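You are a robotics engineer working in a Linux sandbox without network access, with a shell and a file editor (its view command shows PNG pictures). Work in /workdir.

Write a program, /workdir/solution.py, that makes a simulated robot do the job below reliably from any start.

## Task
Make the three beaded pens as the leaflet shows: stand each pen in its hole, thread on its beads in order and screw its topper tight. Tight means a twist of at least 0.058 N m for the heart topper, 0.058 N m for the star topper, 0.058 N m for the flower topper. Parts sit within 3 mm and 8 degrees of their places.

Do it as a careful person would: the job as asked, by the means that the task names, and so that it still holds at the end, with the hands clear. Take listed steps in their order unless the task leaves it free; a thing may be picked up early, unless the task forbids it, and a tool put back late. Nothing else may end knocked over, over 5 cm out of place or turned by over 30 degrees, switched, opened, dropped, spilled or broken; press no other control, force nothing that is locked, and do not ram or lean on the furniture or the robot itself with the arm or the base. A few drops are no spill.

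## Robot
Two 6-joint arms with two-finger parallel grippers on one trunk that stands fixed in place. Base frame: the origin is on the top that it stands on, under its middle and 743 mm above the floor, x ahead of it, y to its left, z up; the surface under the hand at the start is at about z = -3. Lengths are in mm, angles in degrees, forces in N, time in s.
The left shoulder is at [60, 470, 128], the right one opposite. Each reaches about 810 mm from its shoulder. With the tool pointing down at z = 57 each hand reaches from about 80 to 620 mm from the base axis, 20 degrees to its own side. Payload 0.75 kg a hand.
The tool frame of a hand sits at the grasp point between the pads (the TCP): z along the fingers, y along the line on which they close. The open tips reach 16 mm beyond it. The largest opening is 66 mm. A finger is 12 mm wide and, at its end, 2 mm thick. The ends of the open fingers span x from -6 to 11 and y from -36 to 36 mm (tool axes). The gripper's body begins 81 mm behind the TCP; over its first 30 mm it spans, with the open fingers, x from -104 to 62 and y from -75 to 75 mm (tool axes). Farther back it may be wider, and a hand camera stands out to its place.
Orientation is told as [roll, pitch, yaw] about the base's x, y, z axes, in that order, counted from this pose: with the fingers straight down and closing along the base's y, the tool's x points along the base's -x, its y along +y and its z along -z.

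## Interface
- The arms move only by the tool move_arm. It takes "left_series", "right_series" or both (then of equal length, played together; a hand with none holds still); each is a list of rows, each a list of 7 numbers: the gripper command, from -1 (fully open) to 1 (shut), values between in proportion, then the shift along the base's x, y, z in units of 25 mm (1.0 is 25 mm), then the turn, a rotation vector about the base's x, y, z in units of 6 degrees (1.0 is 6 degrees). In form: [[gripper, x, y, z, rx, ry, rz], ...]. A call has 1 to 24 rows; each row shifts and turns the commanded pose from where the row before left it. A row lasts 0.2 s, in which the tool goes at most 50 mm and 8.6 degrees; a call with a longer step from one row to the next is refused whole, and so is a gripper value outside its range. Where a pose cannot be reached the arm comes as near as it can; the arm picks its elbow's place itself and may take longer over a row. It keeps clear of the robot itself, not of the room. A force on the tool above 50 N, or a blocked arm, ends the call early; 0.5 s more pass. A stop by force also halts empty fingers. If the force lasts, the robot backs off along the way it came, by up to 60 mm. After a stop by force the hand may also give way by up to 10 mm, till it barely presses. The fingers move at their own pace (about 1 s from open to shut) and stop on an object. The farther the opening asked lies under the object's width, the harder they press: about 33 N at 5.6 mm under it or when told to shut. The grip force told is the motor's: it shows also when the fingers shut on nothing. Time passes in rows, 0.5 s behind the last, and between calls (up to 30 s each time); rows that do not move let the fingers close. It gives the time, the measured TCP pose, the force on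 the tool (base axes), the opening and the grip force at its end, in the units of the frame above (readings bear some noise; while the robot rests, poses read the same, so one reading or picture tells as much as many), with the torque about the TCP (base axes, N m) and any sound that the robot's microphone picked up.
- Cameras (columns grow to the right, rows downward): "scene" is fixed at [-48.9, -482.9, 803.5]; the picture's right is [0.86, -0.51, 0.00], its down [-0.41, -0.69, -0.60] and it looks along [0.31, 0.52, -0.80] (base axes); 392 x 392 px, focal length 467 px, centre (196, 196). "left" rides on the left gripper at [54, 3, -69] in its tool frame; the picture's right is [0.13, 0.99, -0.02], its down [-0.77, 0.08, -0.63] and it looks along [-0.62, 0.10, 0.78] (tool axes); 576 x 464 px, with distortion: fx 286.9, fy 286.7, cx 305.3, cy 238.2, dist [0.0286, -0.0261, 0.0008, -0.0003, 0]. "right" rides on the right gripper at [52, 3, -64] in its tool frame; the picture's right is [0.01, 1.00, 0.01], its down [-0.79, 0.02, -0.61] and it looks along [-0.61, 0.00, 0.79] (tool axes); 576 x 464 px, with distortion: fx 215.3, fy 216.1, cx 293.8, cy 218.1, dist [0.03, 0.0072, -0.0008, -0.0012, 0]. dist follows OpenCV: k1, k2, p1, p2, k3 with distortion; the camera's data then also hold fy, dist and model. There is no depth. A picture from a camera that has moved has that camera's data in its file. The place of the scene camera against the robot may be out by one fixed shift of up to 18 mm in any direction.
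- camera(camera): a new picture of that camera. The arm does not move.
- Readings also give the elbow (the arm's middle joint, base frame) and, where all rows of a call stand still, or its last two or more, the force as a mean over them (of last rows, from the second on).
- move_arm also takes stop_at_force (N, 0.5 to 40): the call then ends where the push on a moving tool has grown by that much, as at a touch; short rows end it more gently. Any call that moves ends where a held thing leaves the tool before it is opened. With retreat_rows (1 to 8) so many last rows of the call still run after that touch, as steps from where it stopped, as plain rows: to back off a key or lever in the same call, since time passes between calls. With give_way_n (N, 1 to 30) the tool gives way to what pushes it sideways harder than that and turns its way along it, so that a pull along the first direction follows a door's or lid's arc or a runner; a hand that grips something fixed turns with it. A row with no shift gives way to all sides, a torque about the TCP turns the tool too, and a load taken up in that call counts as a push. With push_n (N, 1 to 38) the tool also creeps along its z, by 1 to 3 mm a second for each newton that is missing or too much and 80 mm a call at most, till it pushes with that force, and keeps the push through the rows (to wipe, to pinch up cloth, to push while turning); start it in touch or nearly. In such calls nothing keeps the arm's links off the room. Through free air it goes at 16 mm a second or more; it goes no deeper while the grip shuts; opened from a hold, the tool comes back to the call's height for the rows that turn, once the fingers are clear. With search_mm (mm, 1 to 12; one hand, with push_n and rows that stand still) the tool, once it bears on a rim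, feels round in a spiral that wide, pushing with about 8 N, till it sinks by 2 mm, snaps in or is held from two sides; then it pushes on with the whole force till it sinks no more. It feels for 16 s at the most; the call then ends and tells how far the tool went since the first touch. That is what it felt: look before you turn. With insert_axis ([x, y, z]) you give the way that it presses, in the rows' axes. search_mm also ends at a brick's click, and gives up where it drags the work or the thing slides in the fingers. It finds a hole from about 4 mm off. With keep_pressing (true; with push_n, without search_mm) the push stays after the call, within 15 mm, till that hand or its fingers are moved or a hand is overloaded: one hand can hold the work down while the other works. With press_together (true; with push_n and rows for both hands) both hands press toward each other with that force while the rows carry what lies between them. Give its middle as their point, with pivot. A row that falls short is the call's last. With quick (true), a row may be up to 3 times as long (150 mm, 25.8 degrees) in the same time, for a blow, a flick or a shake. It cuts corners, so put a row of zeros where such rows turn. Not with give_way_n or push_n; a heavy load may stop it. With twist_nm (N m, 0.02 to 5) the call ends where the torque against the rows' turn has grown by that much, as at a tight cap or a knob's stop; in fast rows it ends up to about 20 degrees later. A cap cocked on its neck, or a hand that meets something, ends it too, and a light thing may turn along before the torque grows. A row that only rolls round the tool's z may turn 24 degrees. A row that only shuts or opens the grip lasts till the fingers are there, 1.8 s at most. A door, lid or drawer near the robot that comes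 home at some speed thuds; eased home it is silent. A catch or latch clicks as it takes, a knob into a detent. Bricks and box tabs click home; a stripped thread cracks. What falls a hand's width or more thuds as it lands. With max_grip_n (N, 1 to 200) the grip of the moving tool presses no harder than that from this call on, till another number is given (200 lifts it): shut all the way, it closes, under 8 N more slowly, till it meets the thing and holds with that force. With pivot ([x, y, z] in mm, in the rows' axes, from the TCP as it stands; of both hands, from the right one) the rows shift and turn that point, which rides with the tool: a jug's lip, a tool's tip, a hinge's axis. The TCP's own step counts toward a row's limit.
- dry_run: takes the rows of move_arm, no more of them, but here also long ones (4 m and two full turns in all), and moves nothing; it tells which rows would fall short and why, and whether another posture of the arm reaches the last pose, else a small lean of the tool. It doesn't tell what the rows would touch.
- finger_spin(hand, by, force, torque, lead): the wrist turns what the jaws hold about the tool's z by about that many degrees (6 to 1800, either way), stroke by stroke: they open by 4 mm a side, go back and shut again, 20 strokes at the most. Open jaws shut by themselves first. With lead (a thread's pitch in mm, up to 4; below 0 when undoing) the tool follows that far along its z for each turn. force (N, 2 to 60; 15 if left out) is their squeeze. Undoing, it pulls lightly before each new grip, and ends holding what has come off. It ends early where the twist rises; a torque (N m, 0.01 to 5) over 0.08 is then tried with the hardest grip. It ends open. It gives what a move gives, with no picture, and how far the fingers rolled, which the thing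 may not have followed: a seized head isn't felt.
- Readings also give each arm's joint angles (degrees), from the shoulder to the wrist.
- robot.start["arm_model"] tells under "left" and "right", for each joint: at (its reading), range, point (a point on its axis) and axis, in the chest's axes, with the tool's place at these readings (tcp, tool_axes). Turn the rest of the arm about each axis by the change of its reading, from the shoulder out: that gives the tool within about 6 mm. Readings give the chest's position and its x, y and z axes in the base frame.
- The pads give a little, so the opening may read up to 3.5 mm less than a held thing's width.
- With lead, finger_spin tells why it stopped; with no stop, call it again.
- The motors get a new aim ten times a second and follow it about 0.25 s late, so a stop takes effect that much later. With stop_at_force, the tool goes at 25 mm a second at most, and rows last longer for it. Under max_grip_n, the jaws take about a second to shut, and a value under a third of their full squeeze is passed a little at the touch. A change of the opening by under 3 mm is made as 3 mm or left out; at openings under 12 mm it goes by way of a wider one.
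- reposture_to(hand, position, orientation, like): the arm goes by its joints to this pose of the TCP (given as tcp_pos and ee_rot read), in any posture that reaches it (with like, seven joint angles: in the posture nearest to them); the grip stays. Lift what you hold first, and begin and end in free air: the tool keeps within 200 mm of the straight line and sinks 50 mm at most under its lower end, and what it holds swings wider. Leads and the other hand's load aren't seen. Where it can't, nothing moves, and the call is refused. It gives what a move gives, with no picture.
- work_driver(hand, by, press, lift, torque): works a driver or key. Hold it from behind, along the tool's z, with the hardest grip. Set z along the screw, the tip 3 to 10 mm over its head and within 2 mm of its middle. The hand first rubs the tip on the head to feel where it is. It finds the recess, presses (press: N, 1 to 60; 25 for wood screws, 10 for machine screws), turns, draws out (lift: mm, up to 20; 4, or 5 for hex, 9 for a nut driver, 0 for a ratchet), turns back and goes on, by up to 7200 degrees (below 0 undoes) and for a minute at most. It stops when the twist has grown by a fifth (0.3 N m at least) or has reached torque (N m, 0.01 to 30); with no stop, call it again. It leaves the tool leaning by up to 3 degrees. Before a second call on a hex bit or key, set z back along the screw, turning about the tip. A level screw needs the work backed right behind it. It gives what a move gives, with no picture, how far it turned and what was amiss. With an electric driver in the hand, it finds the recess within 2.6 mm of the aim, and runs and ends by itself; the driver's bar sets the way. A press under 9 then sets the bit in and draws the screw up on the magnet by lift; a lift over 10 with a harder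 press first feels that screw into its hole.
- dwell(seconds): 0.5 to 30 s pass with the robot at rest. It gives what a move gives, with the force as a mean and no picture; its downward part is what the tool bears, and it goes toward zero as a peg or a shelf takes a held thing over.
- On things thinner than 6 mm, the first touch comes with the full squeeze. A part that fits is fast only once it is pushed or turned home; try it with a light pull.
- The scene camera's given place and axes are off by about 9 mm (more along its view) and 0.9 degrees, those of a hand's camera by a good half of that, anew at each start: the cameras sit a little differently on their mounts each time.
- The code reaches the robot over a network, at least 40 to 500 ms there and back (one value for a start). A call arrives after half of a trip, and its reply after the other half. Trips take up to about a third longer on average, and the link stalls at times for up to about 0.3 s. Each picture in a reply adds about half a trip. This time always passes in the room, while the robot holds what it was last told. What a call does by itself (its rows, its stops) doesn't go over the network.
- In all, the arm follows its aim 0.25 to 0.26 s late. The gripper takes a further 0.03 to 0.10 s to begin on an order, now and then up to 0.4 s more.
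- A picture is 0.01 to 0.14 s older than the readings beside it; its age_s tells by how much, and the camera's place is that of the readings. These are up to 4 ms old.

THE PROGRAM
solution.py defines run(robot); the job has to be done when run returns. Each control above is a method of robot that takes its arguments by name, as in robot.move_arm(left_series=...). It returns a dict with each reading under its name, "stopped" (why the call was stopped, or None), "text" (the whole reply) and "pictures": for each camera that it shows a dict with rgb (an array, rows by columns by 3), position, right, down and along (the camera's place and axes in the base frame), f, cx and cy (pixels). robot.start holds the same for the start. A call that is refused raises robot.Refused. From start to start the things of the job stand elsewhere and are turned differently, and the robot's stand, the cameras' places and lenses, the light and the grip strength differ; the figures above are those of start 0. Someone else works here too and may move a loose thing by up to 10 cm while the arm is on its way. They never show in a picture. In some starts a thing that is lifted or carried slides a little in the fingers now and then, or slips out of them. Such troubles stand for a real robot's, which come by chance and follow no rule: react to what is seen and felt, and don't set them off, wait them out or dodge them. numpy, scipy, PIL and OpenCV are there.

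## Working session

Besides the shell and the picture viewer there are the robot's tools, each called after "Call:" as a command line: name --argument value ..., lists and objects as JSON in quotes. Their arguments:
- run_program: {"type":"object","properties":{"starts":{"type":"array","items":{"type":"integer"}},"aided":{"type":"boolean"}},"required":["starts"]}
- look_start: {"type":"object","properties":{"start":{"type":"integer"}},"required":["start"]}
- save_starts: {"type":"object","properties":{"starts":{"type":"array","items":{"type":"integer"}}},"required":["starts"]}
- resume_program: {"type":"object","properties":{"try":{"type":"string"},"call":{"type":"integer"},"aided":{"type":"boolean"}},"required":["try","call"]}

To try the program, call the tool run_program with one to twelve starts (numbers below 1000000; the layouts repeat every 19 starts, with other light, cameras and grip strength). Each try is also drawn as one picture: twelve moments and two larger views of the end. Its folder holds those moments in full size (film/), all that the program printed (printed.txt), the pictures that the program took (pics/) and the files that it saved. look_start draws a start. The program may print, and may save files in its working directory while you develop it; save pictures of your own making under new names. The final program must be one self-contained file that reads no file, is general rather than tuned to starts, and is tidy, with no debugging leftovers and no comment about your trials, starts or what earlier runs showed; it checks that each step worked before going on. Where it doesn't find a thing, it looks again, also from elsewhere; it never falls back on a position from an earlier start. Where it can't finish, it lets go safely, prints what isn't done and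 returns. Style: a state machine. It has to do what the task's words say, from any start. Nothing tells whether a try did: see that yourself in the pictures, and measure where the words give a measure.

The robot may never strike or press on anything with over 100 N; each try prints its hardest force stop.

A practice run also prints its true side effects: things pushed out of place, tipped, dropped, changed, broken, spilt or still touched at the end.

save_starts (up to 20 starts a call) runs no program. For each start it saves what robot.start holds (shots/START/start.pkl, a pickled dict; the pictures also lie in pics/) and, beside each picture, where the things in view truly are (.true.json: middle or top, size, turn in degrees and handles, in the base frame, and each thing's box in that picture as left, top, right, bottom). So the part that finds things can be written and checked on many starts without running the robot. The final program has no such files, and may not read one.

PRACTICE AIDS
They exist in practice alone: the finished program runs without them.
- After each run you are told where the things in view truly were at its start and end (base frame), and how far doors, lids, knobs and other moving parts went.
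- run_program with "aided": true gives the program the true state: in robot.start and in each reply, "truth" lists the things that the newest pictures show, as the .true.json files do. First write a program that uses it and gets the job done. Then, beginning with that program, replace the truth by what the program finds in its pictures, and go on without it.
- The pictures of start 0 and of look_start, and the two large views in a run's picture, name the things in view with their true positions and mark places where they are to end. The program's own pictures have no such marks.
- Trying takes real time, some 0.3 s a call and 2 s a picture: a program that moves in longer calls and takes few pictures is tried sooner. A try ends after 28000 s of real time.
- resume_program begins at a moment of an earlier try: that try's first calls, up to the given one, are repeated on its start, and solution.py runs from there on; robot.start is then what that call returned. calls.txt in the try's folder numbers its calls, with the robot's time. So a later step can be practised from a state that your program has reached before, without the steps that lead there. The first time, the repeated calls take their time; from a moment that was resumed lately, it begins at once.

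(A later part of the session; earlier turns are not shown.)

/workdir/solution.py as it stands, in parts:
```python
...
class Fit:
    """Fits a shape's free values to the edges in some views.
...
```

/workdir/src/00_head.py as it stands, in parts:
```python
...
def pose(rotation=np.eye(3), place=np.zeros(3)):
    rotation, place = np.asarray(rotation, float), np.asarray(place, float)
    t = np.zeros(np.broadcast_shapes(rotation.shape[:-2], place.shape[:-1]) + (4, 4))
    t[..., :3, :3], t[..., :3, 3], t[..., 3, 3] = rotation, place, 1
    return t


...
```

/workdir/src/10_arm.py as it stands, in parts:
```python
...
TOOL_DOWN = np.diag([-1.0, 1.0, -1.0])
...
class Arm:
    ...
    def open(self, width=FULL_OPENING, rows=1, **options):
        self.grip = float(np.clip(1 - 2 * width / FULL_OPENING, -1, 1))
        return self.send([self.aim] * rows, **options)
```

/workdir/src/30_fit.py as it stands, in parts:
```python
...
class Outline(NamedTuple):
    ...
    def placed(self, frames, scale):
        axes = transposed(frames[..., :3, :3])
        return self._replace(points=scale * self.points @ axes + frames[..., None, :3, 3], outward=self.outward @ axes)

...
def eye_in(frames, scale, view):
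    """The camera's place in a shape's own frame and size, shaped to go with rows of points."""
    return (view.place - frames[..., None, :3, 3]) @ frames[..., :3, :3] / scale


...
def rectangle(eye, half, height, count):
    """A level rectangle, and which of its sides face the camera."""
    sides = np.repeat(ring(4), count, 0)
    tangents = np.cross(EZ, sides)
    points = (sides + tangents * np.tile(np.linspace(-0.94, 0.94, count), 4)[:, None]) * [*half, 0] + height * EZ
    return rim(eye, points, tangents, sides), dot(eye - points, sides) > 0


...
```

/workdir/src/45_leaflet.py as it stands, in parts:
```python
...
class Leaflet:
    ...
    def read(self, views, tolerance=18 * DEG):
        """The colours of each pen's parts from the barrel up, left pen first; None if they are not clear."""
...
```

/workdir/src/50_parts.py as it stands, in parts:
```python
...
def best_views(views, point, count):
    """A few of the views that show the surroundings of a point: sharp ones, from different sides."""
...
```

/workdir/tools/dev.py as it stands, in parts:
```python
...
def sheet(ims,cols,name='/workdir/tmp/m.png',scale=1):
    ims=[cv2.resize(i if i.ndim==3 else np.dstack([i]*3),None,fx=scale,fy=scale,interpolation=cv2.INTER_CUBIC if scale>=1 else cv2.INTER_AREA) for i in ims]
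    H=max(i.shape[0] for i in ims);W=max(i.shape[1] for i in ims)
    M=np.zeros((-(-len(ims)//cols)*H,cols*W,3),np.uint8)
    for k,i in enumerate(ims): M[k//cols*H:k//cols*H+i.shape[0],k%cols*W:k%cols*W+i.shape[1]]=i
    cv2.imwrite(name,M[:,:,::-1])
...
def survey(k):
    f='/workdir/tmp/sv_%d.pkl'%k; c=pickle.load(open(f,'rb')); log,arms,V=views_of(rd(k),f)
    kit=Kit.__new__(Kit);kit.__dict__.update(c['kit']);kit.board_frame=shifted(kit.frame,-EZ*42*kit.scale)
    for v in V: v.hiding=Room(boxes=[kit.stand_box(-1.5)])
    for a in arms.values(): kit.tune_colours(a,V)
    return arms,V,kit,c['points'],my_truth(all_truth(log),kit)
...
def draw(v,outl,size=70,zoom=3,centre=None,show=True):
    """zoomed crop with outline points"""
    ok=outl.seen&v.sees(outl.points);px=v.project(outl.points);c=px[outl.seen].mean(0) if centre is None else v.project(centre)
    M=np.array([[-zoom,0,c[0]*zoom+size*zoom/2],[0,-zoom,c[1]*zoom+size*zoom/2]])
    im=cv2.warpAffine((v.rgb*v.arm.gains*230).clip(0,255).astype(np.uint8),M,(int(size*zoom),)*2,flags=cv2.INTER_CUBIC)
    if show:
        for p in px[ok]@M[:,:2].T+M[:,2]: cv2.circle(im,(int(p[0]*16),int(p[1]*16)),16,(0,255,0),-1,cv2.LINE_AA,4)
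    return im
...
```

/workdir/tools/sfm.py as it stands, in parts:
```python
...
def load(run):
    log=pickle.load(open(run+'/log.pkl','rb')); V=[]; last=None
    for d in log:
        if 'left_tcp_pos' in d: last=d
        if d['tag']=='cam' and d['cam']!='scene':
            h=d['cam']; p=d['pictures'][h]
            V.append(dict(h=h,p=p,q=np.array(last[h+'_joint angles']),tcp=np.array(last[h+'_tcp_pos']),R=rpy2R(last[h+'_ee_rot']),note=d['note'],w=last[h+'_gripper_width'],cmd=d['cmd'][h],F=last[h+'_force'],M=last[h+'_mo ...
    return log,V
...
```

```bash
cd /workdir && cat > tmp/a.py <<'EOF'
exec(open('/workdir/tools/dev.py').read())
for run in('019','020'):
    log=pickle.load(open('runs/%s_start0/log.pkl'%run,'rb'));o=[]
    for n,kw,d,note in log:
        if n=='move_arm' and 'right_series' in kw and len(kw['right_series'])<5 and abs(kw['right_series'][0][6])>.5:
            R=Rotation.from_euler('xyz',d['right_ee_rot'],degrees=True).as_matrix()@TOOL_DOWN; o.append((d['right_moment'][2],-(R[:,2]@d['right_moment']),d['right_joint angles'][6]))
    print((np.array(o)[:40].T*[[100],[100],[1]]).round().astype(int))
print(log[5][2]['text']);print({k:v for k,v in log[5][2].items() if k not in('text','truth')})
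EOF
python3 tmp/a.py; sed -n 1,60p exp/e8.py
```

```text
[[  3   3   5   1   0   6   3   2   4   4   1   2   3   4   3   3   7   7   8   8   7   5   6   5   4   5   4   4   4   8   9   8   6   8  12   8   4   8  11   8]
 [  2   2   5   1   0   5   2   2   4   4   1   3   2   4   3   3   7   6   7   7   6   4   6   5   4   4   4   4   3   7   8   7   5   7  11   8   3   7  11   8]
 [  7  22  38  53  68  83  98 114 129 143 158 173   7  22  38  53  68  83  98 113 128 144 158 173   7  23  38  53  68  84  98 114 129 143 158 173   6  21  37  52]]
[[  4   7   4   6   3   9   7   8  10   9  15  22  25  37  35  35  31  36  31  28  40  27  37  30  28  38  25  28  37  25  33  34  27  36  33  32  39  34  33  37]
 [  3   6   5   6   6  10   8  10  12  11  17  24  25  37  35  35  31  36  32  29  40  28  38  30  28  37  26  30  36  25  33  35  27  36  34  33  38  34  33  37]
 [-57 -42 -27 -12   3  18  33  48  63  78  93 108 -59 -44 -29 -14   1  16  31  47  61  76  91 106 -62 -47 -31 -16  -2  14  29  44  59  73  88 104 -64 -49 -34 -19]]
t: 567.0
left_tcp_pos: [337.3, -99.5, 85.1]
left_ee_rot: [-7.6, -67.4, -45.3]
left_force: [-1.1, -1.5, 1.1]
left_moment: [-0.06, -0.08, 0.06]
left_gripper_width: 11.2
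left_grip_force: 33.1
left_joint angles: [68.3, 33.6, 0.0, 94.1, -136.1, 19.9, 146.7]
left_elbow: [140.0, 268.9, 345.1]
right_tcp_pos: [325.8, -118.5, 195.1]
right_ee_rot: [1.6, -1.1, 123.3]
right_force: [12.9, 17.9, 6.3]
right_moment: [-0.37, 0.18, -0.07]
right_gripper_width: 29.5
right_grip_force: 0.1
right_joint angles: [52.2, 17.0, 0.0, 73.5, 1.6, 90.7, -71.2]
right_elbow: [149.0, -356.1, 397.0]
right joints allow a turn about the tool's z of: [240.0, -100.0]
chest position: [0.0, 0.0, 128.1]
chest axes: [[1.0, 0.0, 0.0], [0.0, 1.0, 0.0], [0.0, 0.0, 1.0]]
{'stopped': None, 't': 567.0, 'left_tcp_pos': [337.3, -99.5, 85.1], 'left_ee_rot': [-7.6, -67.4, -45.3], 'left_force': [-1.1, -1.5, 1.1], 'left_moment': [-0.06, -0.08, 0.06], 'left_gripper_width': 11.2, 'left_grip_force': 33.1, 'left_joint angles': [68.3, 33.6, 0.0, 94.1, -136.1, 19.9, 146.7], 'left_elbow': [140.0, 268.9, 345.1], 'right_tcp_pos': [325.8, -118.5, 195.1], 'right_ee_rot': [1.6, -1.1, 123.3], 'right_force': [12.9, 17.9, 6.3], 'right_moment': [-0.37, 0.18, -0.07], 'right_gripper_width': 29.5, 'right_grip_force': 0.1, 'right_joint angles': [52.2, 17.0, 0.0, 73.5, 1.6, 90.7, -71.2], 'right_elbow': [149.0, -356.1, 397.0], "right joints allow a turn about the tool's z of": [240.0, -100.0], 'chest position': [0.0, 0.0, 128.1], 'chest axes': [[1.0, 0.0, 0.0], [0.0, 1.0, 0.0], [0.0, 0.0, 1.0]], 'pictures': {}}
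def main(robot):
    lab=Lab(robot,'/workdir/tmp/sv_0.pkl');L,R,kit=lab.L,lab.R,lab.kit;s=kit.scale
    lab.d=kit.frame[:3,3]-[331,-37,54.4]
    for a in(L,R): a.set_aim(a.joints)
    pen=Pen('teal',pose(place=kit.hole(2)-36*s*EZ+[.5,-1,0]),s)
    t=Topper('heart',pose(about(2,-120*DEG),[275.2,-180.2,kit.board]),s);lab.parts=[pen,t]
    A=tool_axes(60*DEG,25*DEG);T=pose(A,t.at(17)-A@[0,0,16.3]);lab.best(R,T[None],hand_balls(30),[t])
    R.open(30);lab.go(R,shifted(T,30*EZ));R.slide(T);R.look();R.open(0,2);lab.say(R,'shut',T);G=inverse(R.tool)@t.frame;G[1,3]=0;lab.held['right']=(t,G);R.slide(shifted(R.tool,40*EZ))
    T=shifted(T,[-20,-50,-.3]);lab.go(R,shifted(T,20*EZ));R.slide(T,3);R.open(30,2);R.slide(shifted(T,30*EZ));lab.held={};t.frame=shifted(t.frame,[-20,-50,0])
    A=tool_axes(60*DEG,0);T=pose(A,t.at(16)-A@[0,0,16.3]);lab.go(R,shifted(T,30*EZ));R.slide(T);R.look();lab.true('heart topper',0);print(t.at(16.5));R.open(0,2);lab.say(R,'shut',T);G=inverse(R.tool)@t.frame;G[1,3]=0;lab.held['right']=(t,G);R.slide(shifted(R.tool,40*EZ))
    tip=np.array([330.3,-112.7,168.5])
    def at(z): return pose(A,tip+z*EZ-A@G[:3,3])
    lab.go(R,at(25));lab.watch(L,tip);R.slide(at(3));lab.say(R,'hover',at(3));L.look();R.look();lab.true('heart topper',tip);print('mine',apply(R.tool@G,16.5*s*EZ));lab.true('red bead',tip)
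    for z in(-1,-3,-6,-10):
        R.slide(at(z),2);lab.say(R,'in %d'%z,at(z));L.look();lab.true('heart topper',tip)
    R.slide(R.tool)
    for i in range(4):
        R.send([pose(about(2,-k*7.5*DEG)@R.aim[:3,:3],R.aim[:3,3]) for k in range(1,5)]);lab.say(R,'turn');L.look();lab.true('heart topper',tip);lab.true('teal pen',tip)
    for i in range(2):
        R.reading=robot.finger_spin(hand='right',by=360,force=15,torque=.07,lead=.5);print(R.reading['text'][:300].split('t:')[0],'|',R.reading['text'][-300:].split('chest axes')[-1]);lab.say(R,'spin');L.look();lab.true('heart topper',tip);lab.true('teal pen',tip);lab.true('red bead',tip)
```

```bash
cd /workdir && df -h . | tail -1; du -sh runs; ls runs/018_start0 runs/018_start0/pics | head -20; cat > tmp/a.py <<'EOF'
exec(open('/workdir/tools/dev.py').read())
ims=[]
for k in (0,4,7):
  arms,V,kit,P,T=survey(k)
  for sg in(1,-1):
    def ol(x,v):
        f=pose(place=[60,sg*470,10+x[2]]); return rectangle(eye_in(f,1,v),[110+x[0],108+x[1]],0,20)[0].placed(f,1)
    vs=best_views(V,np.array([170,sg*365,10]),10); f=Fit(vs,ol,[8,8,8],(8,5,3,2)); print(k,f.values,f.share,f.doubt,kit.table)
    ims+=[draw(v,ol(f.values,v),330,1,centre=np.array([120,sg*430,40])) for v in vs[:2]]
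sheet(ims,4)
EOF
python3 tmp/a.py
```

```text
/dev/vda        252G  3.1G   79G   4% /
1.6G	runs
runs/018_start0:
cal.pkl
calls.txt
film
film.png
log.pkl
pics
printed.txt
solution.py

runs/018_start0/pics:
149_right.json
149_right.png
159_right.json
159_right.png
166_left.json
166_left.png
167_right.json
167_right.png
169_left.json
0 [  2.32  -0.51 -10.36] 0.8124237 [0.15 0.4  0.57] -1.816359861986033
0 [  2.49   2.05 -10.35] 0.69167984 [0.22 0.62 0.43] -1.816359861986033
4 [-0.33 -0.6  -8.52] 0.8115942 [0.29 0.74 1.05] -2.140900928057963
4 [  2.28   0.35 -10.99] 0.7624032 [0.26 0.41 0.47] -2.140900928057963
7 [ 0.83  0.06 -9.93] 0.6853925 [0.32 0.33 0.29] -1.011240786815696
7 [ -9.88   0.47 -10.13] 0.8010009 [0.22 0.3  0.23] -1.011240786815696
```

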